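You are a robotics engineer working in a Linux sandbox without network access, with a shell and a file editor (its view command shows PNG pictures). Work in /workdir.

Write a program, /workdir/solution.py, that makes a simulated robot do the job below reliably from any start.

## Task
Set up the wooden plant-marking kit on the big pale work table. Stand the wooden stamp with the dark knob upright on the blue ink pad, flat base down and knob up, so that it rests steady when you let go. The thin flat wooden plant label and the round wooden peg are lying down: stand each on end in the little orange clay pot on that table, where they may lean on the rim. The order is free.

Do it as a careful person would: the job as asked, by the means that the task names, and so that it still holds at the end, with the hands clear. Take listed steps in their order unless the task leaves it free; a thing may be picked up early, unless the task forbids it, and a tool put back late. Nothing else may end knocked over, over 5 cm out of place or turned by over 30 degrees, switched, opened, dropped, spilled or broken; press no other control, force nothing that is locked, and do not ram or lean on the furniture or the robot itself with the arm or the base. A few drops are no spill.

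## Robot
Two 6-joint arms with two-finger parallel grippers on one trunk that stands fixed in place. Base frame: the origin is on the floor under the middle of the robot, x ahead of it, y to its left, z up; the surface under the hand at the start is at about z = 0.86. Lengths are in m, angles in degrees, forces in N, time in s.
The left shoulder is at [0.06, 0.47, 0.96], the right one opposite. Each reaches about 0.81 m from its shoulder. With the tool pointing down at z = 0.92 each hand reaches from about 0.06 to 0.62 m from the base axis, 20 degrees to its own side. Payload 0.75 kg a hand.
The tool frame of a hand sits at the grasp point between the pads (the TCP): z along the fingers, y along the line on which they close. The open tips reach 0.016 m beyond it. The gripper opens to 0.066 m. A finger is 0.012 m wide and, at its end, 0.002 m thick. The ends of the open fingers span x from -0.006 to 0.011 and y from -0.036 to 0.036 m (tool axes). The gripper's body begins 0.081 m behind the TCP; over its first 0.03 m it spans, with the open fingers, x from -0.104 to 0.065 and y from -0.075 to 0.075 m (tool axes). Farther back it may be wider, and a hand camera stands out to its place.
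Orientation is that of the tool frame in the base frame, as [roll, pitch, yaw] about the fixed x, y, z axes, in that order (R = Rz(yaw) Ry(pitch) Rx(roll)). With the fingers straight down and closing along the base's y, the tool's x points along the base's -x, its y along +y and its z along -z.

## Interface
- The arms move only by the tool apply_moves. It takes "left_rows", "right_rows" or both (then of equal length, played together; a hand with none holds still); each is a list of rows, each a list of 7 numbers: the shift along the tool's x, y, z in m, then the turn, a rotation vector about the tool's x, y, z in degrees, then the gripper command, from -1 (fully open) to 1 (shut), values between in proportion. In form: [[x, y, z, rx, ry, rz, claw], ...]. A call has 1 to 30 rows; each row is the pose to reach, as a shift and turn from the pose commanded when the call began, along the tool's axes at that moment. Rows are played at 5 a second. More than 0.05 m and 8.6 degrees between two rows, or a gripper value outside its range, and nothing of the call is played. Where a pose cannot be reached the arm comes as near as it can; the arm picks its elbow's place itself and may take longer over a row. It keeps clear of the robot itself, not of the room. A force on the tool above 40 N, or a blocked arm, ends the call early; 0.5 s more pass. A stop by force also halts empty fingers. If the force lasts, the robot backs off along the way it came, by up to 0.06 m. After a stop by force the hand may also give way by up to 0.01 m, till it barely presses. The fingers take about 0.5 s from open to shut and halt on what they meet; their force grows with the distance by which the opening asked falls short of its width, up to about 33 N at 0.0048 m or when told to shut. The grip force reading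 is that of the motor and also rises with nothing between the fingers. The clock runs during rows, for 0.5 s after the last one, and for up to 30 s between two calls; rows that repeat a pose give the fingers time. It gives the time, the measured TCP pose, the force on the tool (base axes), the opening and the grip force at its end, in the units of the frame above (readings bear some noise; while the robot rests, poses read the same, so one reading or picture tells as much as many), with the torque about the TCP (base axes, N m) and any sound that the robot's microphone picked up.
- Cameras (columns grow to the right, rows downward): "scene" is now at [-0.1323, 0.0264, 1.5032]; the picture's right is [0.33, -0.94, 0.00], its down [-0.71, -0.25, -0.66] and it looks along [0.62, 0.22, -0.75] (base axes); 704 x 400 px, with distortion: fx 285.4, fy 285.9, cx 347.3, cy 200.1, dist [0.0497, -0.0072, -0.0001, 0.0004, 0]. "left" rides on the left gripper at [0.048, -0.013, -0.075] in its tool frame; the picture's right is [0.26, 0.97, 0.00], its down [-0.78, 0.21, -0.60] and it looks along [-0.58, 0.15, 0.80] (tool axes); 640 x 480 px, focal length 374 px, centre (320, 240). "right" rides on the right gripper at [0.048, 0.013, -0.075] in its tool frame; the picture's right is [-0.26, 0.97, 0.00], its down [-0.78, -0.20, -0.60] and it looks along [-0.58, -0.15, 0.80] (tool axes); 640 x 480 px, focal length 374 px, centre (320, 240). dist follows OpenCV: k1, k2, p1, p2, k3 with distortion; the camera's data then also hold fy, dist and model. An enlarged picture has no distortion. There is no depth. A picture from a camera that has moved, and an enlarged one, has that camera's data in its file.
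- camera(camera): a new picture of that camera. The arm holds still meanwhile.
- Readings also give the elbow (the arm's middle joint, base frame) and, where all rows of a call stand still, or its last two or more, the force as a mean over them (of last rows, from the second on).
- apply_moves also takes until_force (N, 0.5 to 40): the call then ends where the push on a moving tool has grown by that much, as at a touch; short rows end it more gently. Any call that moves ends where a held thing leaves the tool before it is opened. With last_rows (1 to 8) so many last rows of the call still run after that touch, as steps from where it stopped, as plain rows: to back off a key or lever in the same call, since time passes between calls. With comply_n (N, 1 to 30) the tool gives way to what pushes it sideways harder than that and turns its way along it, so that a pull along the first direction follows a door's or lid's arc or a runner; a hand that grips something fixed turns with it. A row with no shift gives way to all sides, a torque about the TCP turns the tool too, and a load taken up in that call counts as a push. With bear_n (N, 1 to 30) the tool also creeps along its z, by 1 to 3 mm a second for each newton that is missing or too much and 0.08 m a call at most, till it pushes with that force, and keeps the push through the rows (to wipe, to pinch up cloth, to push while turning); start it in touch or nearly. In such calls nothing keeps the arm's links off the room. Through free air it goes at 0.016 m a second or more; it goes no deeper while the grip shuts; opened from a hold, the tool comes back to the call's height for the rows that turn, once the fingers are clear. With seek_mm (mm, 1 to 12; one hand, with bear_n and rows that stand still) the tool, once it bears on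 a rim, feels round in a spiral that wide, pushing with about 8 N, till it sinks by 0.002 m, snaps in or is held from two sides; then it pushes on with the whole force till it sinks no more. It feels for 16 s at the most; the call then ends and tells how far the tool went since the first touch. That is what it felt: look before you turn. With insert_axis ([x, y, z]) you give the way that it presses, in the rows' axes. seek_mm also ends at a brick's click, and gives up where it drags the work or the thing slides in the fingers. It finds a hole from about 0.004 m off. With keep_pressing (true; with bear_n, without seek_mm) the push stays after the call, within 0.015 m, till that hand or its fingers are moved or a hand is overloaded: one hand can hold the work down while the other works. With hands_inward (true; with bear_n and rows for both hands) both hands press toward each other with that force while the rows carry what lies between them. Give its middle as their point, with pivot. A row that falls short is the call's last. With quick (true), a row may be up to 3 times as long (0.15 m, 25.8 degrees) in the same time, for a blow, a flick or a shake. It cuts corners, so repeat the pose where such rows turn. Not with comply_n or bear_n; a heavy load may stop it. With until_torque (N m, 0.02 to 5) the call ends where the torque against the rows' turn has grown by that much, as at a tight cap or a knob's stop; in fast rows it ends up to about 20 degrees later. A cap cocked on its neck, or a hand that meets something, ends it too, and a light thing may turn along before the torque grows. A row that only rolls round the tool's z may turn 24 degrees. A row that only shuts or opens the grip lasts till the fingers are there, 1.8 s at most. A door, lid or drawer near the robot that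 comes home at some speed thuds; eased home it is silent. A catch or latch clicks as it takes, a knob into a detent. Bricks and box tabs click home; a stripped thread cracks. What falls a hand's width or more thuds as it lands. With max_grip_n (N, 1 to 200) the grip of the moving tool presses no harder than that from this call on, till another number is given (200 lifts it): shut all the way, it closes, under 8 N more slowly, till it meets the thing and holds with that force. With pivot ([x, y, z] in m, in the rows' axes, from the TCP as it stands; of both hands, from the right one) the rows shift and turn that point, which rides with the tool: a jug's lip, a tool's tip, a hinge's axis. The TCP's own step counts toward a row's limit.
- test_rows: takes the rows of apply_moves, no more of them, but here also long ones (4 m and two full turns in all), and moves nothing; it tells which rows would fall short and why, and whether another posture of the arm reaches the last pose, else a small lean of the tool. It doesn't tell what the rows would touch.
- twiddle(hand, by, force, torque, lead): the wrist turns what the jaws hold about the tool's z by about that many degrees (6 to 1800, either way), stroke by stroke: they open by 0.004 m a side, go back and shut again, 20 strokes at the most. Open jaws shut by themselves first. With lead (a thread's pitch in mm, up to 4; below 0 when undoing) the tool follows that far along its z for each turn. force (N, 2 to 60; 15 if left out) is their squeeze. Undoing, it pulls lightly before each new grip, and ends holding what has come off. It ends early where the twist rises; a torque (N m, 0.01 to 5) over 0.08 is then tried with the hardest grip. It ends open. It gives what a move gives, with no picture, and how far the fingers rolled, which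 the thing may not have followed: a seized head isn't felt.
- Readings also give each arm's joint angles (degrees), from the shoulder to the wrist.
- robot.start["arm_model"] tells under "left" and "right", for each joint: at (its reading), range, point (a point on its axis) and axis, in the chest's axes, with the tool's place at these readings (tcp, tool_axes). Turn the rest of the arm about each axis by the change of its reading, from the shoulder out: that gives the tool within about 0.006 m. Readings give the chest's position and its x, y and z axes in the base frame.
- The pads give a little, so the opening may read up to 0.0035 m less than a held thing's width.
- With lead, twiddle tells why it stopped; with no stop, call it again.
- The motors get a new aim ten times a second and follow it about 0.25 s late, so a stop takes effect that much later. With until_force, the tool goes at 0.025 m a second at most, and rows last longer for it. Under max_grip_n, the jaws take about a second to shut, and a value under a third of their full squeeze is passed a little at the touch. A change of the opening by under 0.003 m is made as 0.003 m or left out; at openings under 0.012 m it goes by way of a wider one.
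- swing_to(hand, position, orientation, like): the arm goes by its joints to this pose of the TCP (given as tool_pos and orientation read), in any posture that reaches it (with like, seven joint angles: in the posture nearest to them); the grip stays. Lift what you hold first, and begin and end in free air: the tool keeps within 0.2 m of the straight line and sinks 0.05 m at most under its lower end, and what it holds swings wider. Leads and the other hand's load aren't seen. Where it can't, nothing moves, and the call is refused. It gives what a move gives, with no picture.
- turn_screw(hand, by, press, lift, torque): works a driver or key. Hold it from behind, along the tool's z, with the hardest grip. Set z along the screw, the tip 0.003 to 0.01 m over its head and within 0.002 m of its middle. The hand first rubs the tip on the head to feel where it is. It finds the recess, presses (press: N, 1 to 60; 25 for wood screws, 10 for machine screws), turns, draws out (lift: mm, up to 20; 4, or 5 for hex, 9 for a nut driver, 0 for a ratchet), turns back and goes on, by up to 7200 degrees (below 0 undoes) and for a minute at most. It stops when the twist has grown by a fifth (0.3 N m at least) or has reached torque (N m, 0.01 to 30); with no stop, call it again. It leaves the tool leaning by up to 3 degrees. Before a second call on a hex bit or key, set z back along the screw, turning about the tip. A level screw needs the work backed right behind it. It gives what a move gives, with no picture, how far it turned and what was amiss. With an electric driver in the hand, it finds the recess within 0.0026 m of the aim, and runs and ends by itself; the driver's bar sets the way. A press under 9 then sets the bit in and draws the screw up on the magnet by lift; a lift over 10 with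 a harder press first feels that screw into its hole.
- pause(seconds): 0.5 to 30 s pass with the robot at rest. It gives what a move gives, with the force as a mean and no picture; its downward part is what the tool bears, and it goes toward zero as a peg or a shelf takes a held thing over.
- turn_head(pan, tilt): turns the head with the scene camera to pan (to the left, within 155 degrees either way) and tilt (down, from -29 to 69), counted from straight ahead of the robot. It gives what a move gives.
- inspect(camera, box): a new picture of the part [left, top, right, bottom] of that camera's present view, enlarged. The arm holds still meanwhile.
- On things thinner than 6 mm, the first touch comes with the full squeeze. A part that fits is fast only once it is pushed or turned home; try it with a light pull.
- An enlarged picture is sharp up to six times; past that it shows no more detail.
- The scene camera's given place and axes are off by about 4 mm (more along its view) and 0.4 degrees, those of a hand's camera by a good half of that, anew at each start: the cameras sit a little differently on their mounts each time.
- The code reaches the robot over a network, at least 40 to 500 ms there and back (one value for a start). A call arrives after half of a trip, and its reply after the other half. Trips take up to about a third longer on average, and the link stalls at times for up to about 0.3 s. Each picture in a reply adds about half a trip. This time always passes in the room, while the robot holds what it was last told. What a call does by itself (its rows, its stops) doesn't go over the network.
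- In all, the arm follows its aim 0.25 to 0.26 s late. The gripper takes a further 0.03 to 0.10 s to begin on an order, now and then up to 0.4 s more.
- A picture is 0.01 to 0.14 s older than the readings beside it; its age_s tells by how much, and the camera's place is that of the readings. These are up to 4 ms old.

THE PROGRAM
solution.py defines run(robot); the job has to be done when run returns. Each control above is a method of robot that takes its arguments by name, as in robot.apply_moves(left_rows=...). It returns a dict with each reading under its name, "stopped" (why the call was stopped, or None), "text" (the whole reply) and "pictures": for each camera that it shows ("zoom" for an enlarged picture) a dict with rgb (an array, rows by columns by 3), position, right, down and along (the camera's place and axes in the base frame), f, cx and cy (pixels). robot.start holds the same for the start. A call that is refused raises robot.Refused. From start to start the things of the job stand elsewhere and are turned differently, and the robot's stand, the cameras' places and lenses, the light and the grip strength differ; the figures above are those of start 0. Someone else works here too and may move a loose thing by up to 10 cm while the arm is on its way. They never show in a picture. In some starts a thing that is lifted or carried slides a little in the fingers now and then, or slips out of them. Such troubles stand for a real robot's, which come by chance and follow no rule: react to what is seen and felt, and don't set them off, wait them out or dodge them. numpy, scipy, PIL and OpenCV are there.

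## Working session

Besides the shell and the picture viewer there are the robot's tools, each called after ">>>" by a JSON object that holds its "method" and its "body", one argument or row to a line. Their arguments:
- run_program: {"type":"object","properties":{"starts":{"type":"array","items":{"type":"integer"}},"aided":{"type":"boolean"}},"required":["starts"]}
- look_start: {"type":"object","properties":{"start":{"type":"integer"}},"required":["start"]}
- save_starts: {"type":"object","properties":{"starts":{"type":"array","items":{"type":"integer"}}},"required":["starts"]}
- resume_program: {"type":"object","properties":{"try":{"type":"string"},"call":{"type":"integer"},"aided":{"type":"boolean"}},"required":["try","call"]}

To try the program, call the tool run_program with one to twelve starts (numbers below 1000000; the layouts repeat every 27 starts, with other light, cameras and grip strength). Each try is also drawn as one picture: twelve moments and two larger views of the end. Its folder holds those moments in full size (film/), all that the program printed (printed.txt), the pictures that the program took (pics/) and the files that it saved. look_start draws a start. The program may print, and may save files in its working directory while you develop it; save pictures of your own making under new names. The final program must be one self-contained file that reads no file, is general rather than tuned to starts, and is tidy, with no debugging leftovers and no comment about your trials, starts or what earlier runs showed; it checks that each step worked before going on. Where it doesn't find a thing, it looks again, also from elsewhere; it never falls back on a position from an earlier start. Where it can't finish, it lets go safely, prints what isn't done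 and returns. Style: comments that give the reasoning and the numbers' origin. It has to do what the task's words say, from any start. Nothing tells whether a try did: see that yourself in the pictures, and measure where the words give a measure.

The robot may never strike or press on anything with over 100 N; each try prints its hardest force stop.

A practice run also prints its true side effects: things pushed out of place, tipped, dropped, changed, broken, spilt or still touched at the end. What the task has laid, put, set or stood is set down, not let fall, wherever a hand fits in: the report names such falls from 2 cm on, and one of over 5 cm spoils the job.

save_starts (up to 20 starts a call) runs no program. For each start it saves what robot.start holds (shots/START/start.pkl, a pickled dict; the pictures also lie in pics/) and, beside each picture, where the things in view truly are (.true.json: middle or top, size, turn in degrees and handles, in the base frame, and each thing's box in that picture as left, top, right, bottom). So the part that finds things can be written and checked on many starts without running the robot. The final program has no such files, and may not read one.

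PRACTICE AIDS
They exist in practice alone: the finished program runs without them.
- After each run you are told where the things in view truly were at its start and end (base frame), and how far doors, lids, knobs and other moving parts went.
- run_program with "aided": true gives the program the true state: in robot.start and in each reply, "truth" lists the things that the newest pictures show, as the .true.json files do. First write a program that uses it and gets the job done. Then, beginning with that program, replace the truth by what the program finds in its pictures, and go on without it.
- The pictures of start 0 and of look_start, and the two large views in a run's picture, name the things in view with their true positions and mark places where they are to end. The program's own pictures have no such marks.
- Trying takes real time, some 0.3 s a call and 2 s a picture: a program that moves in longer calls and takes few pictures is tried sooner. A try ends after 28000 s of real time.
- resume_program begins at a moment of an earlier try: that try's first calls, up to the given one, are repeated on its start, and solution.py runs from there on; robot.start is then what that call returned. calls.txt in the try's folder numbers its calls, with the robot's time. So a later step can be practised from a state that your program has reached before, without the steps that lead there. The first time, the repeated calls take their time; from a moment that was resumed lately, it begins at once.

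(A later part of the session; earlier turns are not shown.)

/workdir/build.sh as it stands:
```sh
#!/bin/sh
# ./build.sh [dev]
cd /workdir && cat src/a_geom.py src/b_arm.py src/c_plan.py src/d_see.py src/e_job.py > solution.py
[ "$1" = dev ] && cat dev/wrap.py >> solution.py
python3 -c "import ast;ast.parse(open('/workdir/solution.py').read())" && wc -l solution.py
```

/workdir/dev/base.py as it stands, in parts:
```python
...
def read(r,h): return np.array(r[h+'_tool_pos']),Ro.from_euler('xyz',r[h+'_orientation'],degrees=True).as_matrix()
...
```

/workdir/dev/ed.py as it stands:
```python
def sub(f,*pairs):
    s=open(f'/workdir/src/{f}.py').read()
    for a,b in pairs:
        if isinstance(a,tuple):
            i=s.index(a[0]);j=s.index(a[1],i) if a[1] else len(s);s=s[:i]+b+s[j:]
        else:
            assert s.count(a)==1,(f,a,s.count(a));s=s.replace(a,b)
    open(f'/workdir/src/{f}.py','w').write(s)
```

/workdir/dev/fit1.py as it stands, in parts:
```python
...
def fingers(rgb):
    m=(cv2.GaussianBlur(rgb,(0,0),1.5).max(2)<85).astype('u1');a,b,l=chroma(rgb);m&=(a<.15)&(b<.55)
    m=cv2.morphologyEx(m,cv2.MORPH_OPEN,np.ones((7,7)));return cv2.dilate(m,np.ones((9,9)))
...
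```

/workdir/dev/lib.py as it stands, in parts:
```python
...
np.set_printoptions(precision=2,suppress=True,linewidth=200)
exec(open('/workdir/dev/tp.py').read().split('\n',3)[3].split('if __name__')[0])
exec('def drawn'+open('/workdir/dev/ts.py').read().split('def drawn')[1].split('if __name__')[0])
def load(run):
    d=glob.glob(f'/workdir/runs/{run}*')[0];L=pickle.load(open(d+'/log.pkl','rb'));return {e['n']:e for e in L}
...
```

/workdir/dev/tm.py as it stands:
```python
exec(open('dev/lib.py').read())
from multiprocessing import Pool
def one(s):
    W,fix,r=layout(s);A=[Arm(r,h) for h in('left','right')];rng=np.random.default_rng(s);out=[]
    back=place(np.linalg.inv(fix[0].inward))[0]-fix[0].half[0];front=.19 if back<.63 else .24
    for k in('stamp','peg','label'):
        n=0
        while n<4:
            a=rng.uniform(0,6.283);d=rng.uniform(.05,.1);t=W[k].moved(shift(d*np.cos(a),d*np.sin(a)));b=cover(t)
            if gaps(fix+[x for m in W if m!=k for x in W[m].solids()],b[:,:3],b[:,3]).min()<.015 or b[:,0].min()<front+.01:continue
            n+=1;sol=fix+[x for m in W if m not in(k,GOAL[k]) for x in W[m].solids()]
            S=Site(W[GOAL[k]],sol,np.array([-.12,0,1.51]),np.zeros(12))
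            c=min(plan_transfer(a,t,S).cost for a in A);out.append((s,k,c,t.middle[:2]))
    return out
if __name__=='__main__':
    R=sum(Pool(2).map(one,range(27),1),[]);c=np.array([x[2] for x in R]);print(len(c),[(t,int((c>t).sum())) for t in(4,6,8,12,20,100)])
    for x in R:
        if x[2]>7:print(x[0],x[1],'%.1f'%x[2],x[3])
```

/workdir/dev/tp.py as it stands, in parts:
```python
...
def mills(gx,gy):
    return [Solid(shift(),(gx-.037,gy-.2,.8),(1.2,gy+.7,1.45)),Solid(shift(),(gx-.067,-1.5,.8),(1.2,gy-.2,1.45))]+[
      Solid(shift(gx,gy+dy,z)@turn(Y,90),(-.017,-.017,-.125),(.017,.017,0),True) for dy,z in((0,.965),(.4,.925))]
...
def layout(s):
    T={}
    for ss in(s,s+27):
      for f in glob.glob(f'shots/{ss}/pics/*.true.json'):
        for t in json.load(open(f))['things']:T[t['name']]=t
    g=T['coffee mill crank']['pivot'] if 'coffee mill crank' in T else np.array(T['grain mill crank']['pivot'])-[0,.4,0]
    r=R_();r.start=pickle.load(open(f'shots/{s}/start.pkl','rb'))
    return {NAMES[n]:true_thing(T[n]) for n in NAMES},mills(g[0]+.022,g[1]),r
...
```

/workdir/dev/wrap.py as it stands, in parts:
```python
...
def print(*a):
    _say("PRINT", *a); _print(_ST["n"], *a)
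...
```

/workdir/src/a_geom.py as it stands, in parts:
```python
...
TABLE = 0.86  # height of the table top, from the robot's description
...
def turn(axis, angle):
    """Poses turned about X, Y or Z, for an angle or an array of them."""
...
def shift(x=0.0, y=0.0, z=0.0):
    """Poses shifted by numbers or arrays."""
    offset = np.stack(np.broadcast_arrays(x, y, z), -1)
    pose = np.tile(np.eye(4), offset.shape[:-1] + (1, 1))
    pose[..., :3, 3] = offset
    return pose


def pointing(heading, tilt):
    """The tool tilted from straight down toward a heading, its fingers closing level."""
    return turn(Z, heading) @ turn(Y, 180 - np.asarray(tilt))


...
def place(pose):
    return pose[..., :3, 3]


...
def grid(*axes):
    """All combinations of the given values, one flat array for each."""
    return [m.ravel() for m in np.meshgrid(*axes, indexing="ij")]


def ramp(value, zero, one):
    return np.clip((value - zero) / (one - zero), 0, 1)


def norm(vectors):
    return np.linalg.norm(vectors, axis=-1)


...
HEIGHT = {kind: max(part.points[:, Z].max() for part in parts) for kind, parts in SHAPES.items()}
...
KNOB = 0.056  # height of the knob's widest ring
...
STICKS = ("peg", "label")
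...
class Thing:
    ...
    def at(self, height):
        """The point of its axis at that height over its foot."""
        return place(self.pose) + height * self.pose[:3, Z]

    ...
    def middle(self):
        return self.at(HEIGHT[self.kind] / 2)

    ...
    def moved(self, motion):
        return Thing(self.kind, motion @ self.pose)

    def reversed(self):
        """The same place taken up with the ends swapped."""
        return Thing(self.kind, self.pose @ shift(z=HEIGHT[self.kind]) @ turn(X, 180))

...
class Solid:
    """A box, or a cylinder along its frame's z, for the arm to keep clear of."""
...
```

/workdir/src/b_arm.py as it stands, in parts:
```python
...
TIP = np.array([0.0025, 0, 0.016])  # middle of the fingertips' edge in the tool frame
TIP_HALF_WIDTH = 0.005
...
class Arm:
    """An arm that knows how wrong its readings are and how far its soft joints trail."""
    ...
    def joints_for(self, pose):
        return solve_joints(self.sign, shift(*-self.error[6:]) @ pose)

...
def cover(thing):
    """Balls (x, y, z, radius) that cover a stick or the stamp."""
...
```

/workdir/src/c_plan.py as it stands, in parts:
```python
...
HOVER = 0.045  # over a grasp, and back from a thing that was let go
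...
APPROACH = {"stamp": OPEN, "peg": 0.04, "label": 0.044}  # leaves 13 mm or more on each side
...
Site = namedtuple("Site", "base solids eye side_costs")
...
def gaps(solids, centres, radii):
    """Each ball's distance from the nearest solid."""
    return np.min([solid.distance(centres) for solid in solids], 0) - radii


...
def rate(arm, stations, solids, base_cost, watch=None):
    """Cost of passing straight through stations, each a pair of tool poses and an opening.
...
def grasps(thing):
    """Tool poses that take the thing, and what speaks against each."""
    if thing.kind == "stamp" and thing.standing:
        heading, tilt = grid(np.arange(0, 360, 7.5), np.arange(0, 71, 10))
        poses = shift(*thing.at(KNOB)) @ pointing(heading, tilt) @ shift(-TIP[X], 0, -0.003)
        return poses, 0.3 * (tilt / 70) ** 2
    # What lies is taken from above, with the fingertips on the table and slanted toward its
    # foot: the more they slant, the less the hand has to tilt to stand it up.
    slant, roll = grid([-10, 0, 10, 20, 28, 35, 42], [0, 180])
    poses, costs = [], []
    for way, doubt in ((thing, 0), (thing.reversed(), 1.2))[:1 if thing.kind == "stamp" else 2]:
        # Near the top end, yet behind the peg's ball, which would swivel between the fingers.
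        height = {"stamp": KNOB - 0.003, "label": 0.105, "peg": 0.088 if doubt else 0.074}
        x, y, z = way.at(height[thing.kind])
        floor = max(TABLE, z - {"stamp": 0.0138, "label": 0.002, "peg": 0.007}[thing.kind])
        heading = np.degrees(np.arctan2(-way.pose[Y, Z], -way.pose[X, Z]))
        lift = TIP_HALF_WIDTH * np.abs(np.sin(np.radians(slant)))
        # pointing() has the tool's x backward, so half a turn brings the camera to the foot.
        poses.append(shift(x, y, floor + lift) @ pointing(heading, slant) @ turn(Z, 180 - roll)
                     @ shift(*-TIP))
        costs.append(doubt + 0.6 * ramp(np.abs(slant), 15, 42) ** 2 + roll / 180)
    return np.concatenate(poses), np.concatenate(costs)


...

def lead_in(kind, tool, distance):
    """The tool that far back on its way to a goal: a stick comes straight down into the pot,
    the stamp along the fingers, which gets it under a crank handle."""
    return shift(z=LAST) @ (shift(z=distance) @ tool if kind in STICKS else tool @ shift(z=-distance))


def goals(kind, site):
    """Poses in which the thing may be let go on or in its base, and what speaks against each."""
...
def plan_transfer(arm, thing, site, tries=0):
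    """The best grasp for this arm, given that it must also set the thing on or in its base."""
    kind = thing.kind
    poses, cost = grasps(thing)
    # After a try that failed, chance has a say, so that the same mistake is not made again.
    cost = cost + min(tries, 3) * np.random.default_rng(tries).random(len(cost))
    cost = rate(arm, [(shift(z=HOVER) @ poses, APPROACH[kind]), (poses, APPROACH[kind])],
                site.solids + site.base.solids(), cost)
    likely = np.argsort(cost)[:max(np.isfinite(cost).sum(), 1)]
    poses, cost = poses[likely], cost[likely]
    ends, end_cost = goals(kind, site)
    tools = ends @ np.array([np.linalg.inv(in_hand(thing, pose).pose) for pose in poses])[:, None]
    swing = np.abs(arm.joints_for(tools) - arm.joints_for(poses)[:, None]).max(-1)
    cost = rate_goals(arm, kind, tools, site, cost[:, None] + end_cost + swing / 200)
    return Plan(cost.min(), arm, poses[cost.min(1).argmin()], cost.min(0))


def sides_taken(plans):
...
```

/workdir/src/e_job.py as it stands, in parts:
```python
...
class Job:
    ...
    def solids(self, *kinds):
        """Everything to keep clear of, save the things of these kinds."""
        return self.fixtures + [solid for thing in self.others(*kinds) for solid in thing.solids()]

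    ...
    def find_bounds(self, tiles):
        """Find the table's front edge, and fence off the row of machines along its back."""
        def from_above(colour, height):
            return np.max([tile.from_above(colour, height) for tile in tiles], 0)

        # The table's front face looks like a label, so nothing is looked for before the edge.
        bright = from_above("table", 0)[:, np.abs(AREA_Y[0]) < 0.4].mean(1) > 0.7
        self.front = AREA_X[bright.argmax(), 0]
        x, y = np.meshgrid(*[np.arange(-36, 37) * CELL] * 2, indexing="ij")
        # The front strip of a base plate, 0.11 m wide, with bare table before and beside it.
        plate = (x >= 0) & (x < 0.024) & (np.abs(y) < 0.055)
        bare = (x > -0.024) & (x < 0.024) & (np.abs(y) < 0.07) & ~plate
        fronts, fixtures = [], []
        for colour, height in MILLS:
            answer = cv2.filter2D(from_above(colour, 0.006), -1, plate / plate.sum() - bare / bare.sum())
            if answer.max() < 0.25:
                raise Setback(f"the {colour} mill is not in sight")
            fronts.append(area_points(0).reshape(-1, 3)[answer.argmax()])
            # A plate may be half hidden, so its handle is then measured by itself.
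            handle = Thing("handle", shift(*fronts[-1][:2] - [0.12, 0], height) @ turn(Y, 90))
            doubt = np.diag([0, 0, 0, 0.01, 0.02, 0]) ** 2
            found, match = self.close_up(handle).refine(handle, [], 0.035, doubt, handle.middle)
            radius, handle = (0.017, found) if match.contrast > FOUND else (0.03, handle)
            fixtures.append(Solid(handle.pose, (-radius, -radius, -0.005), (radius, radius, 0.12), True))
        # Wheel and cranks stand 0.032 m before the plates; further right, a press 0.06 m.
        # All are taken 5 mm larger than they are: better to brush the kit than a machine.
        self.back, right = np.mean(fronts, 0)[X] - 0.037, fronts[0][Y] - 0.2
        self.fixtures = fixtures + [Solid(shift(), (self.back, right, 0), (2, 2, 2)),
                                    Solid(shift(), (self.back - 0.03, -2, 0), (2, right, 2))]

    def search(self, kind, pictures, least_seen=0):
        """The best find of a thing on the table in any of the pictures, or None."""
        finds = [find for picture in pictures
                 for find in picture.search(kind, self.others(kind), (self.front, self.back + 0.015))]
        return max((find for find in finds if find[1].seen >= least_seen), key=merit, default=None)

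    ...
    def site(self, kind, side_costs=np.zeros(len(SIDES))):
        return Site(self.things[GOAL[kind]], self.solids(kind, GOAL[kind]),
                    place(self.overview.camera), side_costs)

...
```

>>> {"method": "run_program", "body": {
  "starts": [22,14,49,41,34,43,48,40],
  "aided": true
}}

```text
start 22: the program ran to its end; ended at 245 s after 145 calls; force stops 0; side effects: none; picture: runs/014_start22/film.png
truly, at the start (base frame, m): rubber stamp middle [0.244, -0.144, 0.896], turned -129.0 degrees; ink pad middle [0.581, -0.018, 0.867], turned 162.0 degrees; dolly peg middle [0.447, -0.423, 0.867], turned -52.0 degrees; seedling pot middle [0.423, -0.225, 0.894], turned -95.0 degrees; plant label middle [0.287, -0.053, 0.862], turned 169.0 degrees; grain mill crank middle [0.597, 0.358, 0.965], turned to 0.0 degrees (shut 0.0, open 360.0); citrus press ram middle [0.65, -0.4, 1.122], slid to 0.0 (shut 0.0, open 0.075); drinking glass middle [0.65, -0.4, 0.91], turned -71.0 degrees; citrus press lever middle [0.716, -0.436, 1.294], turned to 0.0 degrees (shut 0.0, open 110.0); coffee mill crank middle [0.619, -0.04, 1.051], turned to 0.0 degrees (shut 0.0, open 360.0); pottery mug middle [0.696, -0.169, 0.906], turned -140.0 degrees
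truly, at the end (base frame, m): rubber stamp middle [0.573, -0.009, 0.911], turned -176.0 degrees; ink pad middle [0.581, -0.018, 0.867], turned 162.0 degrees; dolly peg middle [0.413, -0.209, 0.913], turned -49.0 degrees; seedling pot middle [0.423, -0.225, 0.894], turned -95.0 degrees; plant label middle [0.429, -0.249, 0.921], turned 17.0 degrees; nutcracker ram middle [0.65, -0.62, 1.05], slid to 0.0 (shut 0.0, open 0.06); citrus press ram middle [0.65, -0.4, 1.122], slid to 0.0 (shut 0.0, open 0.075); grain mill crank middle [0.597, 0.358, 0.965], turned to 0.0 degrees (shut 0.0, open 360.0)
truly, parts that move: grain mill crank turns from 0 (shut) to 360 (open) degrees: 0 at the start, 0 to 0 on the way, 0 at the end; citrus press ram slides from 0 (shut) to 75 (open) mm: 0 at the start, 0 to 0 on the way, 0 at the end; citrus press lever turns from 0 (shut) to 110 (open) degrees: 0 at the start, 0 to 0 on the way, 0 at the end; coffee mill crank turns from 0 (shut) to 360 (open) degrees: 0 at the start, 0 to 0 on the way, 0 at the end; nutcracker ram slides from 0 (shut) to 60 (open) mm: 0 at the start, 0 to 0 on the way, 0 at the end; nutcracker lever turns from 0 (shut) to 110 (open) degrees: 0 at the start, 0 to 0 on the way, 0 at the end
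145 Done: the stamp stands on the pad, the peg and the label in the pot.

start 14: the program ran to its end; ended at 242 s after 152 calls; force stops 0; side effects: none; picture: runs/014_start14/film.png
truly, at the start (base frame, m): rubber stamp middle [0.31, 0.077, 0.896], turned 163.0 degrees; ink pad middle [0.477, 0.168, 0.867], turned 100.0 degrees; dolly peg middle [0.574, -0.245, 0.867], turned 135.0 degrees; seedling pot middle [0.578, -0.072, 0.894], turned 107.0 degrees; plant label middle [0.306, -0.134, 0.862], turned -70.0 degrees; grain mill crank middle [0.647, 0.157, 0.965], turned to 0.0 degrees (shut 0.0, open 360.0); coffee mill crank middle [0.669, -0.24, 1.051], turned to 0.0 degrees (shut 0.0, open 360.0)
truly, at the end (base frame, m): rubber stamp middle [0.48, 0.169, 0.911], turned -93.0 degrees; ink pad middle [0.477, 0.168, 0.867], turned 100.0 degrees; dolly peg middle [0.574, -0.053, 0.916], turned 104.0 degrees; seedling pot middle [0.578, -0.072, 0.894], turned 107.0 degrees; plant label middle [0.568, -0.096, 0.923], turned -23.0 degrees; citrus press ram middle [0.7, -0.6, 1.122], slid to 0.0 (shut 0.0, open 0.075)
truly, parts that move: grain mill crank turns from 0 (shut) to 360 (open) degrees: 0 at the start, 0 to 0 on the way, 0 at the end; coffee mill crank turns from 0 (shut) to 360 (open) degrees: 0 at the start, 0 to 0 on the way, 0 at the end; citrus press ram slides from 0 (shut) to 75 (open) mm: 0 at the start, 0 to 0 on the way, 0 at the end
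100 Trying again: the label is not where it was.
152 Done: the stamp stands on the pad, the peg and the label in the pot.

start 49: the program ran to its end; ended at 237 s after 142 calls; force stops 0; side effects: none; picture: runs/014_start49/film.png
truly, at the start (base frame, m): rubber stamp middle [0.244, -0.144, 0.896], turned -129.0 degrees; ink pad middle [0.581, -0.018, 0.867], turned 162.0 degrees; dolly peg middle [0.447, -0.423, 0.867], turned -52.0 degrees; seedling pot middle [0.423, -0.225, 0.894], turned -95.0 degrees; plant label middle [0.287, -0.053, 0.862], turned 169.0 degrees; grain mill crank middle [0.597, 0.357, 0.965], turned to 0.0 degrees (shut 0.0, open 360.0); citrus press ram middle [0.65, -0.4, 1.122], slid to 0.0 (shut 0.0, open 0.075); coffee mill crank middle [0.619, -0.04, 1.051], turned to 0.0 degrees (shut 0.0, open 360.0); drinking glass middle [0.65, -0.4, 0.91], turned -71.0 degrees; citrus press lever middle [0.716, -0.436, 1.294], turned to 0.0 degrees (shut 0.0, open 110.0); pottery mug middle [0.696, -0.169, 0.906], turned -140.0 degrees; nutcracker ram middle [0.65, -0.62, 1.05], slid to 0.0 (shut 0.0, open 0.06)
truly, at the end (base frame, m): rubber stamp middle [0.573, -0.006, 0.911], turned -177.0 degrees; ink pad middle [0.581, -0.018, 0.867], turned 162.0 degrees; dolly peg middle [0.412, -0.208, 0.914], turned -60.0 degrees; seedling pot middle [0.423, -0.225, 0.894], turned -95.0 degrees; plant label middle [0.428, -0.249, 0.92], turned 18.0 degrees; nutcracker ram middle [0.65, -0.62, 1.05], slid to 0.0 (shut 0.0, open 0.06); citrus press ram middle [0.65, -0.4, 1.122], slid to 0.0 (shut 0.0, open 0.075)
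truly, parts that move: grain mill crank turns from 0 (shut) to 360 (open) degrees: 0 at the start, 0 to 0 on the way, 0 at the end; citrus press ram slides from 0 (shut) to 75 (open) mm: 0 at the start, 0 to 0 on the way, 0 at the end; coffee mill crank turns from 0 (shut) to 360 (open) degrees: 0 at the start, 0 to 0 on the way, 0 at the end; citrus press lever turns from 0 (shut) to 110 (open) degrees: 0 at the start, 0 to 0 on the way, 0 at the end; nutcracker ram slides from 0 (shut) to 60 (open) mm: 0 at the start, 0 to 0 on the way, 0 at the end; nutcracker lever turns from 0 (shut) to 110 (open) degrees: 0 at the start, 0 to 0 on the way, 0 at the end
142 Done: the stamp stands on the pad, the peg and the label in the pot.

start 41: the program ran to its end; ended at 257 s after 154 calls; force stops 0; side effects: none; picture: runs/014_start41/film.png
truly, at the start (base frame, m): rubber stamp middle [0.31, 0.077, 0.896], turned 163.0 degrees; ink pad middle [0.477, 0.168, 0.867], turned 100.0 degrees; dolly peg middle [0.574, -0.245, 0.867], turned 135.0 degrees; seedling pot middle [0.578, -0.072, 0.894], turned 107.0 degrees; plant label middle [0.306, -0.134, 0.862], turned -70.0 degrees; grain mill crank middle [0.647, 0.157, 0.965], turned to 0.0 degrees (shut 0.0, open 360.0); coffee mill crank middle [0.669, -0.24, 1.051], turned to 0.0 degrees (shut 0.0, open 360.0)
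truly, at the end (base frame, m): rubber stamp middle [0.471, 0.166, 0.911], turned 123.0 degrees; ink pad middle [0.477, 0.168, 0.867], turned 100.0 degrees; dolly peg middle [0.638, -0.232, 0.867], turned 126.0 degrees; seedling pot middle [0.578, -0.072, 0.894], turned 107.0 degrees; plant label middle [0.596, -0.074, 0.915], turned -95.0 degrees
truly, parts that move: grain mill crank turns from 0 (shut) to 360 (open) degrees: 0 at the start, 0 to 0 on the way, 0 at the end; coffee mill crank turns from 0 (shut) to 360 (open) degrees: 0 at the start, 0 to 0 on the way, 0 at the end; citrus press ram slides from 0 (shut) to 75 (open) mm: 0 at the start, 0 to 0 on the way, 0 at the end; citrus press lever turns from 0 (shut) to 110 (open) degrees: 0 at the start, 0 to 0 on the way, 0 at the end; nutcracker ram slides from 0 (shut) to 60 (open) mm: 0 at the start, 0 to 0 on the way, 0 at the end
55 Trying again: the peg is not where it was.
63 Trying again: neither arm can bring the peg to the pot.
66 Trying again: neither arm can bring the peg to the pot.
110 Trying again: neither arm can bring the peg to the pot.
114 Trying again: neither arm can bring the peg to the pot.
118 Trying again: neither arm can bring the peg to the pot.
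122 Trying again: neither arm can bring the peg to the pot.
126 Trying again: neither arm can bring the peg to the pot.
130 Trying again: neither arm can bring the peg to the pot.
134 Trying again: neither arm can bring the peg to the pot.
138 Trying again: neither arm can bring the peg to the pot.
142 Trying again: neither arm can bring the peg to the pot.
146 Trying again: neither arm can bring the peg to the pot.
150 Trying again: neither arm can bring the peg to the pot.
154 Not done: the peg is not seen standing at the pot.

start 34: the program ran to its end; ended at 206 s after 158 calls; force stops 0; side effects: none; picture: runs/014_start34/film.png
truly, at the start (base frame, m): rubber stamp middle [0.364, 0.204, 0.896], turned -83.0 degrees; ink pad middle [0.534, 0.303, 0.867], turned -111.0 degrees; dolly peg middle [0.515, -0.125, 0.867], turned 155.0 degrees; seedling pot middle [0.474, 0.024, 0.894], turned -80.0 degrees; plant label middle [0.324, -0.024, 0.862], turned -42.0 degrees; coffee mill crank middle [0.619, 0.01, 1.051], turned to 0.0 degrees (shut 0.0, open 360.0); grain mill crank middle [0.597, 0.407, 0.965], turned to 0.0 degrees (shut 0.0, open 360.0)
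truly, at the end (base frame, m): rubber stamp middle [0.535, 0.301, 0.911], turned -95.0 degrees; ink pad middle [0.534, 0.303, 0.867], turned -112.0 degrees; dolly peg middle [0.46, 0.031, 0.911], turned 125.0 degrees; seedling pot middle [0.474, 0.023, 0.894], turned -80.0 degrees; plant label middle [0.462, 0.01, 0.92], turned -99.0 degrees; nutcracker ram middle [0.65, -0.57, 1.05], slid to 0.0 (shut 0.0, open 0.06); grain mill crank middle [0.597, 0.407, 0.965], turned to 0.0 degrees (shut 0.0, open 360.0)
truly, parts that move: coffee mill crank turns from 0 (shut) to 360 (open) degrees: 0 at the start, 0 to 0 on the way, 0 at the end; grain mill crank turns from 0 (shut) to 360 (open) degrees: 0 at the start, 0 to 0 on the way, 0 at the end; nutcracker ram slides from 0 (shut) to 60 (open) mm: 0 at the start, 0 to 0 on the way, 0 at the end; citrus press ram slides from 0 (shut) to 75 (open) mm: 0 at the start, 0 to 0 on the way, 0 at the end; nutcracker lever turns from 0 (shut) to 110 (open) degrees: 0 at the start, 0 to 0 on the way, 0 at the end; citrus press lever turns from 0 (shut) to 110 (open) degrees: 0 at the start, 0 to 0 on the way, 0 at the end
68 Trying again: the right arm was stopped (stopped in row 7 (right hand): the held thing left the tool; the commanded pose is now the measured one).
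158 Done: the stamp stands on the pad, the peg and the label in the pot.

start 43: the program ran to its end; ended at 171 s after 140 calls; force stops 0; side effects: none; picture: runs/014_start43/film.png
truly, at the start (base frame, m): rubber stamp middle [0.443, 0.151, 0.896], turned 88.0 degrees; ink pad middle [0.52, 0.255, 0.867], turned 56.0 degrees; dolly peg middle [0.431, -0.23, 0.867], turned -64.0 degrees; seedling pot middle [0.56, -0.071, 0.894], turned -117.0 degrees; plant label middle [0.329, 0.092, 0.862], turned 105.0 degrees; coffee mill crank middle [0.619, -0.04, 1.051], turned to 0.0 degrees (shut 0.0, open 360.0); grain mill crank middle [0.597, 0.357, 0.965], turned to 0.0 degrees (shut 0.0, open 360.0)
truly, at the end (base frame, m): rubber stamp middle [0.52, 0.253, 0.911], turned 70.0 degrees; ink pad middle [0.52, 0.255, 0.867], turned 56.0 degrees; dolly peg middle [0.574, -0.073, 0.915], turned -110.0 degrees; seedling pot middle [0.564, -0.073, 0.894], turned -115.0 degrees; plant label middle [0.552, -0.094, 0.922], turned -34.0 degrees; nutcracker ram middle [0.65, -0.62, 1.05], slid to 0.0 (shut 0.0, open 0.06); citrus press ram middle [0.65, -0.4, 1.122], slid to 0.0 (shut 0.0, open 0.075)
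truly, parts that move: coffee mill crank turns from 0 (shut) to 360 (open) degrees: 0 at the start, 0 to 0 on the way, 0 at the end; grain mill crank turns from 0 (shut) to 360 (open) degrees: 0 at the start, 0 to 0 on the way, 0 at the end; nutcracker ram slides from 0 (shut) to 60 (open) mm: 0 at the start, 0 to 0 on the way, 0 at the end; citrus press ram slides from 0 (shut) to 75 (open) mm: 0 at the start, 0 to 0 on the way, 0 at the end; citrus press lever turns from 0 (shut) to 110 (open) degrees: 0 at the start, 0 to 0 on the way, 0 at the end; nutcracker lever turns from 0 (shut) to 110 (open) degrees: 0 at the start, 0 to 0 on the way, 0 at the end
140 Done: the stamp stands on the pad, the peg and the label in the pot.

start 48: the program ran to its end; ended at 229 s after 149 calls; force stops 0; side effects: none; picture: runs/014_start48/film.png
truly, at the start (base frame, m): rubber stamp middle [0.381, 0.322, 0.896], turned 51.0 degrees; ink pad middle [0.536, 0.352, 0.867], turned 15.0 degrees; dolly peg middle [0.369, -0.144, 0.867], turned -72.0 degrees; seedling pot middle [0.61, 0.137, 0.894], turned -81.0 degrees; plant label middle [0.474, 0.136, 0.862], turned 139.0 degrees; nutcracker ram middle [0.65, -0.52, 1.05], slid to 0.0 (shut 0.0, open 0.06); citrus press ram middle [0.65, -0.3, 1.122], slid to 0.0 (shut 0.0, open 0.075); grain mill crank middle [0.597, 0.457, 0.965], turned to 0.0 degrees (shut 0.0, open 360.0); coffee mill crank middle [0.619, 0.06, 1.051], turned to 0.0 degrees (shut 0.0, open 360.0); nutcracker lever middle [0.715, -0.556, 1.182], turned to 0.0 degrees (shut 0.0, open 110.0)
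truly, at the end (base frame, m): rubber stamp middle [0.539, 0.353, 0.911], turned 27.0 degrees; ink pad middle [0.536, 0.352, 0.867], turned 15.0 degrees; dolly peg middle [0.607, 0.157, 0.914], turned -67.0 degrees; seedling pot middle [0.61, 0.137, 0.894], turned -81.0 degrees; plant label middle [0.585, 0.134, 0.922], turned -85.0 degrees; grain mill crank middle [0.597, 0.457, 0.965], turned to 0.0 degrees (shut 0.0, open 360.0); nutcracker ram middle [0.65, -0.52, 1.05], slid to 0.0 (shut 0.0, open 0.06)
truly, parts that move: nutcracker ram slides from 0 (shut) to 60 (open) mm: 0 at the start, 0 to 0 on the way, 0 at the end; citrus press ram slides from 0 (shut) to 75 (open) mm: 0 at the start, 0 to 0 on the way, 0 at the end; grain mill crank turns from 0 (shut) to 360 (open) degrees: 0 at the start, 0 to 0 on the way, 0 at the end; coffee mill crank turns from 0 (shut) to 360 (open) degrees: 0 at the start, 0 to 0 on the way, 0 at the end; nutcracker lever turns from 0 (shut) to 110 (open) degrees: 0 at the start, 0 to 0 on the way, 0 at the end
149 Done: the stamp stands on the pad, the peg and the label in the pot.

start 40: the program ran to its end; ended at 200 s after 133 calls; force stops 0; side effects: none; picture: runs/014_start40/film.png
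truly, at the start (base frame, m): rubber stamp middle [0.405, 0.103, 0.896], turned -140.0 degrees; ink pad middle [0.555, 0.071, 0.867], turned -73.0 degrees; dolly peg middle [0.412, -0.38, 0.867], turned 67.0 degrees; seedling pot middle [0.558, -0.18, 0.894], turned 178.0 degrees; plant label middle [0.248, -0.199, 0.862], turned 41.0 degrees; grain mill crank middle [0.597, 0.358, 0.965], turned to 0.0 degrees (shut 0.0, open 360.0); citrus press ram middle [0.65, -0.4, 1.122], slid to 0.0 (shut 0.0, open 0.075); coffee mill crank middle [0.619, -0.04, 1.051], turned to 0.0 degrees (shut 0.0, open 360.0); drinking glass middle [0.65, -0.4, 0.91], turned -71.0 degrees; pottery mug middle [0.696, -0.169, 0.906], turned -140.0 degrees
truly, at the end (base frame, m): rubber stamp middle [0.556, 0.07, 0.911], turned -93.0 degrees; ink pad middle [0.555, 0.071, 0.867], turned -73.0 degrees; dolly peg middle [0.578, -0.181, 0.916], turned -3.0 degrees; seedling pot middle [0.558, -0.18, 0.894], turned 178.0 degrees; plant label middle [0.54, -0.195, 0.92], turned -42.0 degrees; nutcracker ram middle [0.65, -0.62, 1.05], slid to 0.0 (shut 0.0, open 0.06); citrus press ram middle [0.65, -0.4, 1.122], slid to 0.0 (shut 0.0, open 0.075); grain mill crank middle [0.597, 0.358, 0.965], turned to 0.0 degrees (shut 0.0, open 360.0)
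truly, parts that move: grain mill crank turns from 0 (shut) to 360 (open) degrees: 0 at the start, 0 to 0 on the way, 0 at the end; citrus press ram slides from 0 (shut) to 75 (open) mm: 0 at the start, 0 to 0 on the way, 0 at the end; coffee mill crank turns from 0 (shut) to 360 (open) degrees: 0 at the start, 0 to 0 on the way, 0 at the end; nutcracker ram slides from 0 (shut) to 60 (open) mm: 0 at the start, 0 to 0 on the way, 0 at the end; nutcracker lever turns from 0 (shut) to 110 (open) degrees: 0 at the start, 0 to 0 on the way, 0 at the end; citrus press lever turns from 0 (shut) to 110 (open) degrees: 0 at the start, 0 to 0 on the way, 0 at the end
133 Done: the stamp stands on the pad, the peg and the label in the pot.
```

```bash
cd /workdir && cat > /tmp/e.py <<'E'
exec(open('dev/ed.py').read())
sub('c_plan',
(("    slant, roll = grid(","def lead_in("),
'''    # Where there is no other way, a stick is taken askew and the closing fingers swing it round.
    skews = [0, -20, 20, -40, 40] if thing.kind in STICKS else [0]
    slant, roll, skew = grid([-10, 0, 10, 20, 28, 35, 42], [0, 180], skews)
    poses, costs = [], []
    for way, doubt in ((thing, 0), (thing.reversed(), 1.2))[:1 if thing.kind == "stamp" else 2]:
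        # Near the top end, yet behind the peg's ball, which would swivel between the fingers.
        height = {"stamp": KNOB - 0.003, "label": 0.105, "peg": 0.088 if doubt else 0.074}
        x, y, z = way.at(height[thing.kind])
        floor = max(TABLE, z - {"stamp": 0.0138, "label": 0.002, "peg": 0.007}[thing.kind])
        lift = TIP_HALF_WIDTH * np.abs(np.sin(np.radians(slant)))
        # pointing() has the tool's x backward, so half a turn brings the camera to the foot.
        poses.append(shift(x, y, floor + lift) @ pointing(bearing(-way.pose[:3, Z]) + skew, slant)
                     @ turn(Z, 180 - roll) @ shift(*-TIP))
        costs.append(doubt + 0.6 * ramp(np.abs(slant), 15, 42) ** 2 + roll / 180 + np.abs(skew) / 8)
    return np.concatenate(poses), np.concatenate(costs)


def in_hand(thing, grasp):
    """The thing in the tool frame once the fingers have lined it up and centred it, held end up."""
    if thing.kind in STICKS:
        tips = place(grasp @ shift(*TIP))
        skew = (bearing(grasp[:3, Y]) - bearing(thing.pose[:3, Z])) % 180 - 90
        thing = thing.moved(shift(*tips) @ turn(Z, skew) @ shift(*-tips))
        if norm(thing.at(0) - tips) < norm(thing.at(HEIGHT[thing.kind]) - tips):
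            thing = thing.reversed()
    held = thing.moved(np.linalg.inv(grasp))
    return held.moved(shift(y=-held.at(HEIGHT[thing.kind] * 0.8)[Y]))


'''),
('''    likely = np.argsort(cost)[:max(np.isfinite(cost).sum(), 1)]
    poses, cost = poses[likely], cost[likely]
    ends, end_cost = goals(kind, site)
    tools = ends @ np.array([np.linalg.inv(in_hand(thing, pose).pose) for pose in poses])[:, None]
''','''    likely = np.argsort(cost)[:max(np.isfinite(cost).sum(), 1)]
    poses, cost = poses[likely], cost[likely]
    holds = [in_hand(thing, pose) for pose in poses]
    for k, (pose, held) in enumerate(zip(poses, holds)):  # swung round, it must not hit anything
        balls = cover(held.moved(pose))
        cost[k] -= 200 * min(gaps(site.solids + site.base.solids(), balls[:, :3], balls[:, 3]).min(), 0)
    ends, end_cost = goals(kind, site)
    tools = ends @ np.linalg.inv([held.pose for held in holds])[:, None]
'''))
sub('a_geom',("def norm(vectors):",'''def bearing(direction):
    return np.degrees(np.arctan2(direction[Y], direction[X]))


def norm(vectors):'''))
sub('e_job',
('''        # Wheel and cranks stand 0.032 m before the plates; further right, a press 0.06 m.
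''','''        # Wheel and cranks hang 0.032 m before the plates; further right, a press stands 0.06 m out.
'''),
('''[Solid(shift(), (self.back, right, 0), (2, 2, 2)),
''','''[Solid(shift(), (self.back, right, TABLE + 0.045), (2, 2, 2)),
                                    Solid(shift(), (self.back + 0.03, right, 0), (2, 2, 2)),
'''),
("(self.front, self.back + 0.015)","(self.front, self.back + 0.025)"))
s=open('dev/tp.py').read()
s=s.replace("Solid(shift(),(gx-.037,gy-.2,.8),(1.2,gy+.7,1.45)),","Solid(shift(),(gx-.037,gy-.2,.905),(1.2,gy+.7,1.45)),Solid(shift(),(gx-.007,gy-.2,.8),(1.2,gy+.7,1.45)),")
open('dev/tp.py','w').write(s)
s=open('dev/tm.py').read()
s=s.replace(".min()<.015",".min()<.008").replace("n<4","n<(5 if k!='stamp' else 2)").replace("c=min(plan_transfer(a,t,S).cost for a in A);out.append((s,k,c,t.middle[:2]))","p=min((plan_transfer(a,t,S) for a in A),key=lambda p:p.cost);out.append((s,k,p.cost,(t.middle[:2],round((bearing(p.grasp[:3,1])-bearing(t.pose[:3,2]))%180-90))))").replace("x[2]>7","x[2]>5.5")
open('dev/tm.py','w').write(s)
E
python3 /tmp/e.py; cat > /tmp/t5.py <<'E'
exec(open('dev/lib.py').read())
W,fix,r=layout(14);A=[Arm(r,h) for h in('left','right')];k='peg'
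t=W[k];t=t.moved(shift(.638,-.232)@turn(Z,-9)@shift(*-t.middle*[1,1,0]))
S=Site(W['pot'],fix+W['label'].solids(),np.array([-.12,0,1.51]),np.zeros(12));t0=time.time()
for a in A:
    p=plan_transfer(a,t,S);print(p.cost,p.grasp,(bearing(p.grasp[:3,1])-bearing(t.pose[:3,2]))%180-90,time.time()-t0)
E
python3 /tmp/t5.py; OMP_NUM_THREADS=1 OPENBLAS_NUM_THREADS=1 python3 dev/tm.py
```

```text
inf [[ 0.58 -0.81 -0.1   0.62]
 [-0.8  -0.59  0.14 -0.21]
 [-0.17 -0.   -0.98  0.88]
 [ 0.    0.    0.    1.  ]] 0.0 0.016376733779907227
13.124964615511223 [[ 0.62 -0.56  0.55  0.61]
 [-0.42 -0.83 -0.37 -0.21]
 [ 0.67  0.   -0.74  0.87]
 [ 0.    0.    0.    1.  ]] 20.0 0.24426579475402832
324 [(4, 12), (6, 6), (8, 3), (12, 2), (20, 0), (100, 0)]
7 peg 14.3 (array([ 0.49, -0.04]), 40)
7 peg 7.3 (array([ 0.49, -0.06]), 40)
7 peg 12.2 (array([ 0.51, -0.05]), 40)
21 label 6.9 (array([0.53, 0.07]), -40)
22 stamp 10.5 (array([ 0.3 , -0.22]), 82)
22 stamp 7.0 (array([ 0.32, -0.12]), -8)
```

```bash
cd /workdir && cat > /tmp/t5.py <<'E'
exec(open('dev/lib.py').read())
def test(s,k,xy,dy=0):
    W,fix,r=layout(s);A=[Arm(r,h) for h in('left','right')]
    t=W[k];t=t.moved(shift(*xy)@turn(Z,dy)@shift(*-t.middle*[1,1,0]))
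    sol=fix+[x for m in W if m!=k for x in W[m].solids()]
    poses,c=grasps(t);print(s,k,xy,bearing(t.pose[:3,2]))
    for a in A:
        cc=rate(a,[(shift(z=HOVER) @ poses, APPROACH[k]), (poses, APPROACH[k])],sol,c)
        for i in np.argsort(cc)[:4]:
            if np.isfinite(cc[i]):
                p=poses[i];g=[[round(1000*float(gaps([s],*a.balls(a.joints_for(T),APPROACH[k])).min())) for s in fix[:4]+W['pot'].solids()[1:]] for T in(shift(z=HOVER)@p,p)]
                print('  ',a.side,'%.1f (%.1f) tilt %.0f skew %.0f'%(cc[i],c[i],np.degrees(np.arccos(-p[2,2])),(bearing(p[:3,1])-bearing(t.pose[:3,2]))%180-90),place(p),g,a.joints_for(p).round())
test(14,'peg',(.638,-.232),-9);test(7,'peg',(.49,-.04));test(7,'peg',(.51,-.05))
E
python3 /tmp/t5.py
```

```text
14 peg (0.638, -0.232) 126.0
   right 11.5 (3.1) tilt 42 skew 20 [ 0.61 -0.21  0.87] [[32, 62, 209, -8, 30], [39, 62, 209, 0, 0]] [ 37.  50.  56. -44.  66. -93.]
   right 12.9 (2.8) tilt 35 skew 20 [ 0.61 -0.21  0.87] [[31, 61, 208, -13, 35], [35, 61, 208, -7, 11]] [  36.   51.   51.  -35.   68. -100.]
   right 13.7 (4.1) tilt 42 skew 20 [ 0.62 -0.21  0.88] [[29, 59, 207, -12, 30], [29, 59, 207, 12, -3]] [ 37.  50.  55. -44.  66.  87.]
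   right 14.5 (2.6) tilt 28 skew 20 [ 0.62 -0.21  0.88] [[24, 54, 199, -17, 44], [24, 54, 199, -14, 22]] [  33.   53.   45.  -27.   73. -107.]
7 peg (0.49, -0.04) 155.0
   left 12.6 (0.1) tilt 28 skew 0 [ 0.46 -0.03  0.88] [[131, 161, 180, 54, -16], [131, 161, 180, 44, -17]] [  55.   47.   55.  -17.   54. -142.]
   left 12.8 (0.3) tilt 35 skew 0 [ 0.46 -0.03  0.87] [[140, 170, 189, 58, -16], [143, 170, 189, 55, -14]] [  57.   44.   65.  -26.   43. -134.]
   left 13.1 (0.6) tilt 42 skew 0 [ 0.46 -0.02  0.87] [[141, 171, 190, 61, -18], [145, 171, 190, 67, -17]] [  58.   42.   73.  -39.   35. -121.]
   left 13.2 (0.0) tilt 20 skew 0 [ 0.46 -0.03  0.88] [[117, 147, 166, 47, -15], [117, 147, 166, 33, -17]] [  54.   54.   40.  -10.   68. -149.]
   right 12.5 (5.6) tilt 42 skew 40 [ 0.46 -0.03  0.87] [[144, 174, 169, 77, -5], [149, 174, 169, 78, 4]] [  56.   35.   84.  -48.   37. -105.]
   right 12.8 (5.3) tilt 35 skew 40 [ 0.46 -0.03  0.87] [[144, 174, 161, 75, -6], [146, 174, 161, 65, -2]] [  55.   36.   79.  -34.   42. -119.]
   right 12.8 (0.1) tilt 28 skew 0 [ 0.46 -0.03  0.88] [[131, 161, 180, 54, -16], [131, 161, 180, 44, -17]] [ 57.  54.  42. -28.  81. -94.]
   right 12.9 (0.3) tilt 35 skew 0 [ 0.46 -0.03  0.87] [[140, 170, 189, 58, -16], [143, 170, 189, 55, -14]] [ 59.  54.  45. -36.  79. -89.]
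7 peg (0.51, -0.05) 155.0
   left 13.3 (3.1) tilt 42 skew 20 [ 0.48 -0.04  0.87] [[128, 158, 162, 54, -10], [133, 158, 162, 56, -13]] [  60.   54.   48.  -41.   58. -109.]
   left 13.9 (2.8) tilt 35 skew 20 [ 0.48 -0.04  0.87] [[127, 157, 162, 50, -8], [128, 157, 162, 44, -14]] [  59.   58.   39.  -31.   65. -118.]
   left 14.2 (0.6) tilt 42 skew 0 [ 0.48 -0.03  0.87] [[121, 151, 169, 43, -10], [126, 151, 169, 48, -17]] [  57.   45.   65.  -35.   37. -126.]
   left 14.4 (0.3) tilt 35 skew 0 [ 0.48 -0.04  0.87] [[120, 150, 169, 39, -8], [123, 150, 169, 38, -21]] [  55.   48.   56.  -24.   47. -138.]
   right 11.7 (5.6) tilt 42 skew 40 [ 0.48 -0.04  0.87] [[124, 154, 146, 62, -2], [129, 154, 146, 62, -1]] [  54.   36.   83.  -47.   35. -108.]
   right 12.4 (5.3) tilt 35 skew 40 [ 0.48 -0.04  0.87] [[124, 154, 139, 59, -3], [126, 154, 139, 49, -5]] [  52.   37.   77.  -32.   41. -123.]
   right 13.1 (6.6) tilt 42 skew 40 [ 0.48 -0.04  0.88] [[118, 148, 148, 59, -3], [118, 148, 148, 55, -4]] [ 54.  36.  82. -46.  36.  70.]
   right 13.3 (3.1) tilt 42 skew 20 [ 0.48 -0.04  0.87] [[128, 158, 162, 54, -10], [133, 158, 162, 56, -13]] [ 57.  43.  70. -46.  55. -94.]
```

```bash
cd /workdir && ./build.sh dev; python3 dev/sm.py 014 | cut -c1-330; cat > dev/ev.py <<'E'
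# evaluate aided runs from the last truth in their logs
import sys,glob,pickle,numpy as np
N={'rubber stamp':'stamp','ink pad':'pad','dolly peg':'peg','seedling pot':'pot','plant label':'label'}
for d in sorted(glob.glob(f'/workdir/runs/{sys.argv[1]}*'),key=lambda d:int(d.split('start')[1])):
    L=pickle.load(open(d+'/log.pkl','rb'));T={};F={}
    for e in L:
        for t in e['rep'].get('truth') or []:
            if t['name'] in N:T[N[t['name']]]=t;F.setdefault(N[t['name']],t)
    c=lambda k,D=T:np.array(D[k]['centre'])*1000
    o=lambda a,b:np.hypot(*(c(a)-c(b))[:2])
    print(d.split('/')[-1],'stamp off %.0f z%.0f t%s | peg off %.0f %s | label off %.0f %s | pot moved %.0f pad %.0f'%(o('stamp','pad'),c('stamp')[2],T['stamp']['tilt'],o('peg','pot'),T['peg']['foot_top_z'],o('label','pot'),T['label']['foot_top_z'],np.hypot(*(c('pot')-c('pot',F))[:2]),np.hypot(*(c('pad')-c('pad',F))[:2])))
E
python3 dev/ev.py 014
```

```text
1593 solution.py
014_start14 |stamp g23.5 c0.9 mh-2,2,-1,-0,-1,0 loT-11.7 |label |peg loT-3.2 g11.0 c2.3 mh-4,-2,-3,0,-2,-0 loF-12.9 p:16/0.75 |label BFalse <100 the label is not where it was.> p:16/0.75 |label loT-10. g16.9 c2.5 mh1,-1,1,0,-0,-0 loF-14.7 p:16/0.75 l:17/0.67 l:17/0.67 <152 Done: the stamp stands on the pad,>
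014_start22 |stamp g24.7 c7.5 mh8,-2,6,-0,-2,1 loT-14.3 |label |peg loT-5.5 g11.0 c1.0 mh-2,-3,2,0,-0,-1 loF-11.2 p:16/0.70 |label loT-11.3 g16.7 c1.7 mhNO p:16/0.70 mh-0,0,-1,-0,0,0 ASIDE c1.6 mh1,-0,-1,-0,1,-0 loF-14.6 p:16/0.70 l:23/0.83 p:16/0.70 <145 Done: the stamp stands on the pad,>
014_start34 |stamp g22.5 c0.3 mh4,-2,-1,1,3,-0 loT-10.9 |label |peg loT-3.4 g13.2 c1.3 <68 stopped in row 7 (right hand): the> <68 the right arm was stopped (stopped> |label |peg loT-4.5 g11.0 c2.1 mh-6,0,7,0,-9,-0 c1.8 mh0,0,-1,-0,1,0 loT-9. p:33/0.68 |label loT-6.1 g17.0 c7.8 mh-9,-1,8,0,-0,0 loT-1.8 p:27/0.78 l:30/0.63 l:22/0
014_start40 |stamp g22.7 c0.5 mh-0,-1,1,1,2,1 loT-13.5 |label |peg loT-6. g10.8 c2.5 mh-3,2,2,0,-1,-0 loF-13.8 p:11/0.65 |label loT-8.3 g16.9 c2.5 mh1,-1,-0,0,1,-0 loT-8.4 p:0/0.55 l:29/0.74 p:0/0.55 <133 Done: the stamp stands on the pad,>
014_start41 |stamp g23.7 c0.9 mh3,-2,3,-0,3,-0 loT-15.8 |label |peg BFalse <55 the peg is not where it was.> |label |peg <63 neither arm can bring the peg to t> |label |peg <66 neither arm can bring the peg to t> |label loT-9. g16.8 c0.9 mh1,0,-1,-0,1,0 loF-14.4 l:2/0.74 |peg <110 neither arm can bring the peg to t> l:2/0.75 |pe
014_start43 |stamp g23.6 c0.3 mh2,-1,2,0,2,-0 loT-9.4 |label |peg loT-11.6 g10.8 c6.5 mh-5,-4,-1,0,-1,-1 loT-7.5 p:3/0.53 |label loT-14.3 g16.8 c3.6 mh-4,-4,-5,1,-0,-1 loT-9.5 p:2/0.43 l:23/0.43 l:23/0.43 <140 Done: the stamp stands on the pad,>
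014_start48 |stamp g22.7 c0.4 mh0,-1,-0,0,-2,1 loT-8.6 |label |peg loT-15.4 g10.7 c4.1 mh-3,-0,-2,0,-2,-0 loT-9.4 p:15/0.74 |label loT-8.7 g16.8 c3.4 mhNO p:24/0.67 mh-15,-2,20,0,-13,-1 ASIDE c5.3 mh3,1,-3,-0,2,0 loT-7.8 p:13/0.48 l:23/0.78 p:16/0.69 <149 Done: the stamp stands on the pad,>
014_start49 |stamp g25.1 c7.4 mh6,-2,9,-0,-3,1 loT-14. |label |peg loT-4.9 g10.9 c0.8 mh-2,-0,4,0,-2,-0 loF-12.7 p:16/0.74 |label loT-11.8 g17.0 c1.6 mhNO p:16/0.75 mh-0,-4,-1,1,-3,-1 ASIDE c1.6 mh3,2,1,-0,1,0 loF-11.4 p:16/0.73 l:21/0.76 p:16/0.73 <142 Done: the stamp stands on the pad,>
014_start14 stamp off 3 z911 t0 | peg off 19 [0.865, 0.967] | label off 26 [0.865, 0.981] | pot moved 0 pad 0
014_start22 stamp off 12 z911 t0 | peg off 19 [0.862, 0.964] | label off 25 [0.865, 0.976] | pot moved 0 pad 0
014_start34 stamp off 2 z911 t0 | peg off 16 [0.864, 0.958] | label off 18 [0.865, 0.975] | pot moved 1 pad 0
014_start40 stamp off 1 z911 t0 | peg off 20 [0.865, 0.966] | label off 23 [0.865, 0.975] | pot moved 0 pad 0
014_start41 stamp off 6 z911 t0 | peg off 171 [0.86, 0.875] | label off 18 [0.865, 0.964] | pot moved 0 pad 0
014_start43 stamp off 2 z911 t0 | peg off 10 [0.865, 0.965] | label off 24 [0.865, 0.979] | pot moved 4 pad 0
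014_start48 stamp off 3 z911 t0 | peg off 20 [0.863, 0.964] | label off 25 [0.865, 0.979] | pot moved 0 pad 0
014_start49 stamp off 14 z911 t0 | peg off 20 [0.863, 0.965] | label off 25 [0.865, 0.975] | pot moved 0 pad 0
```

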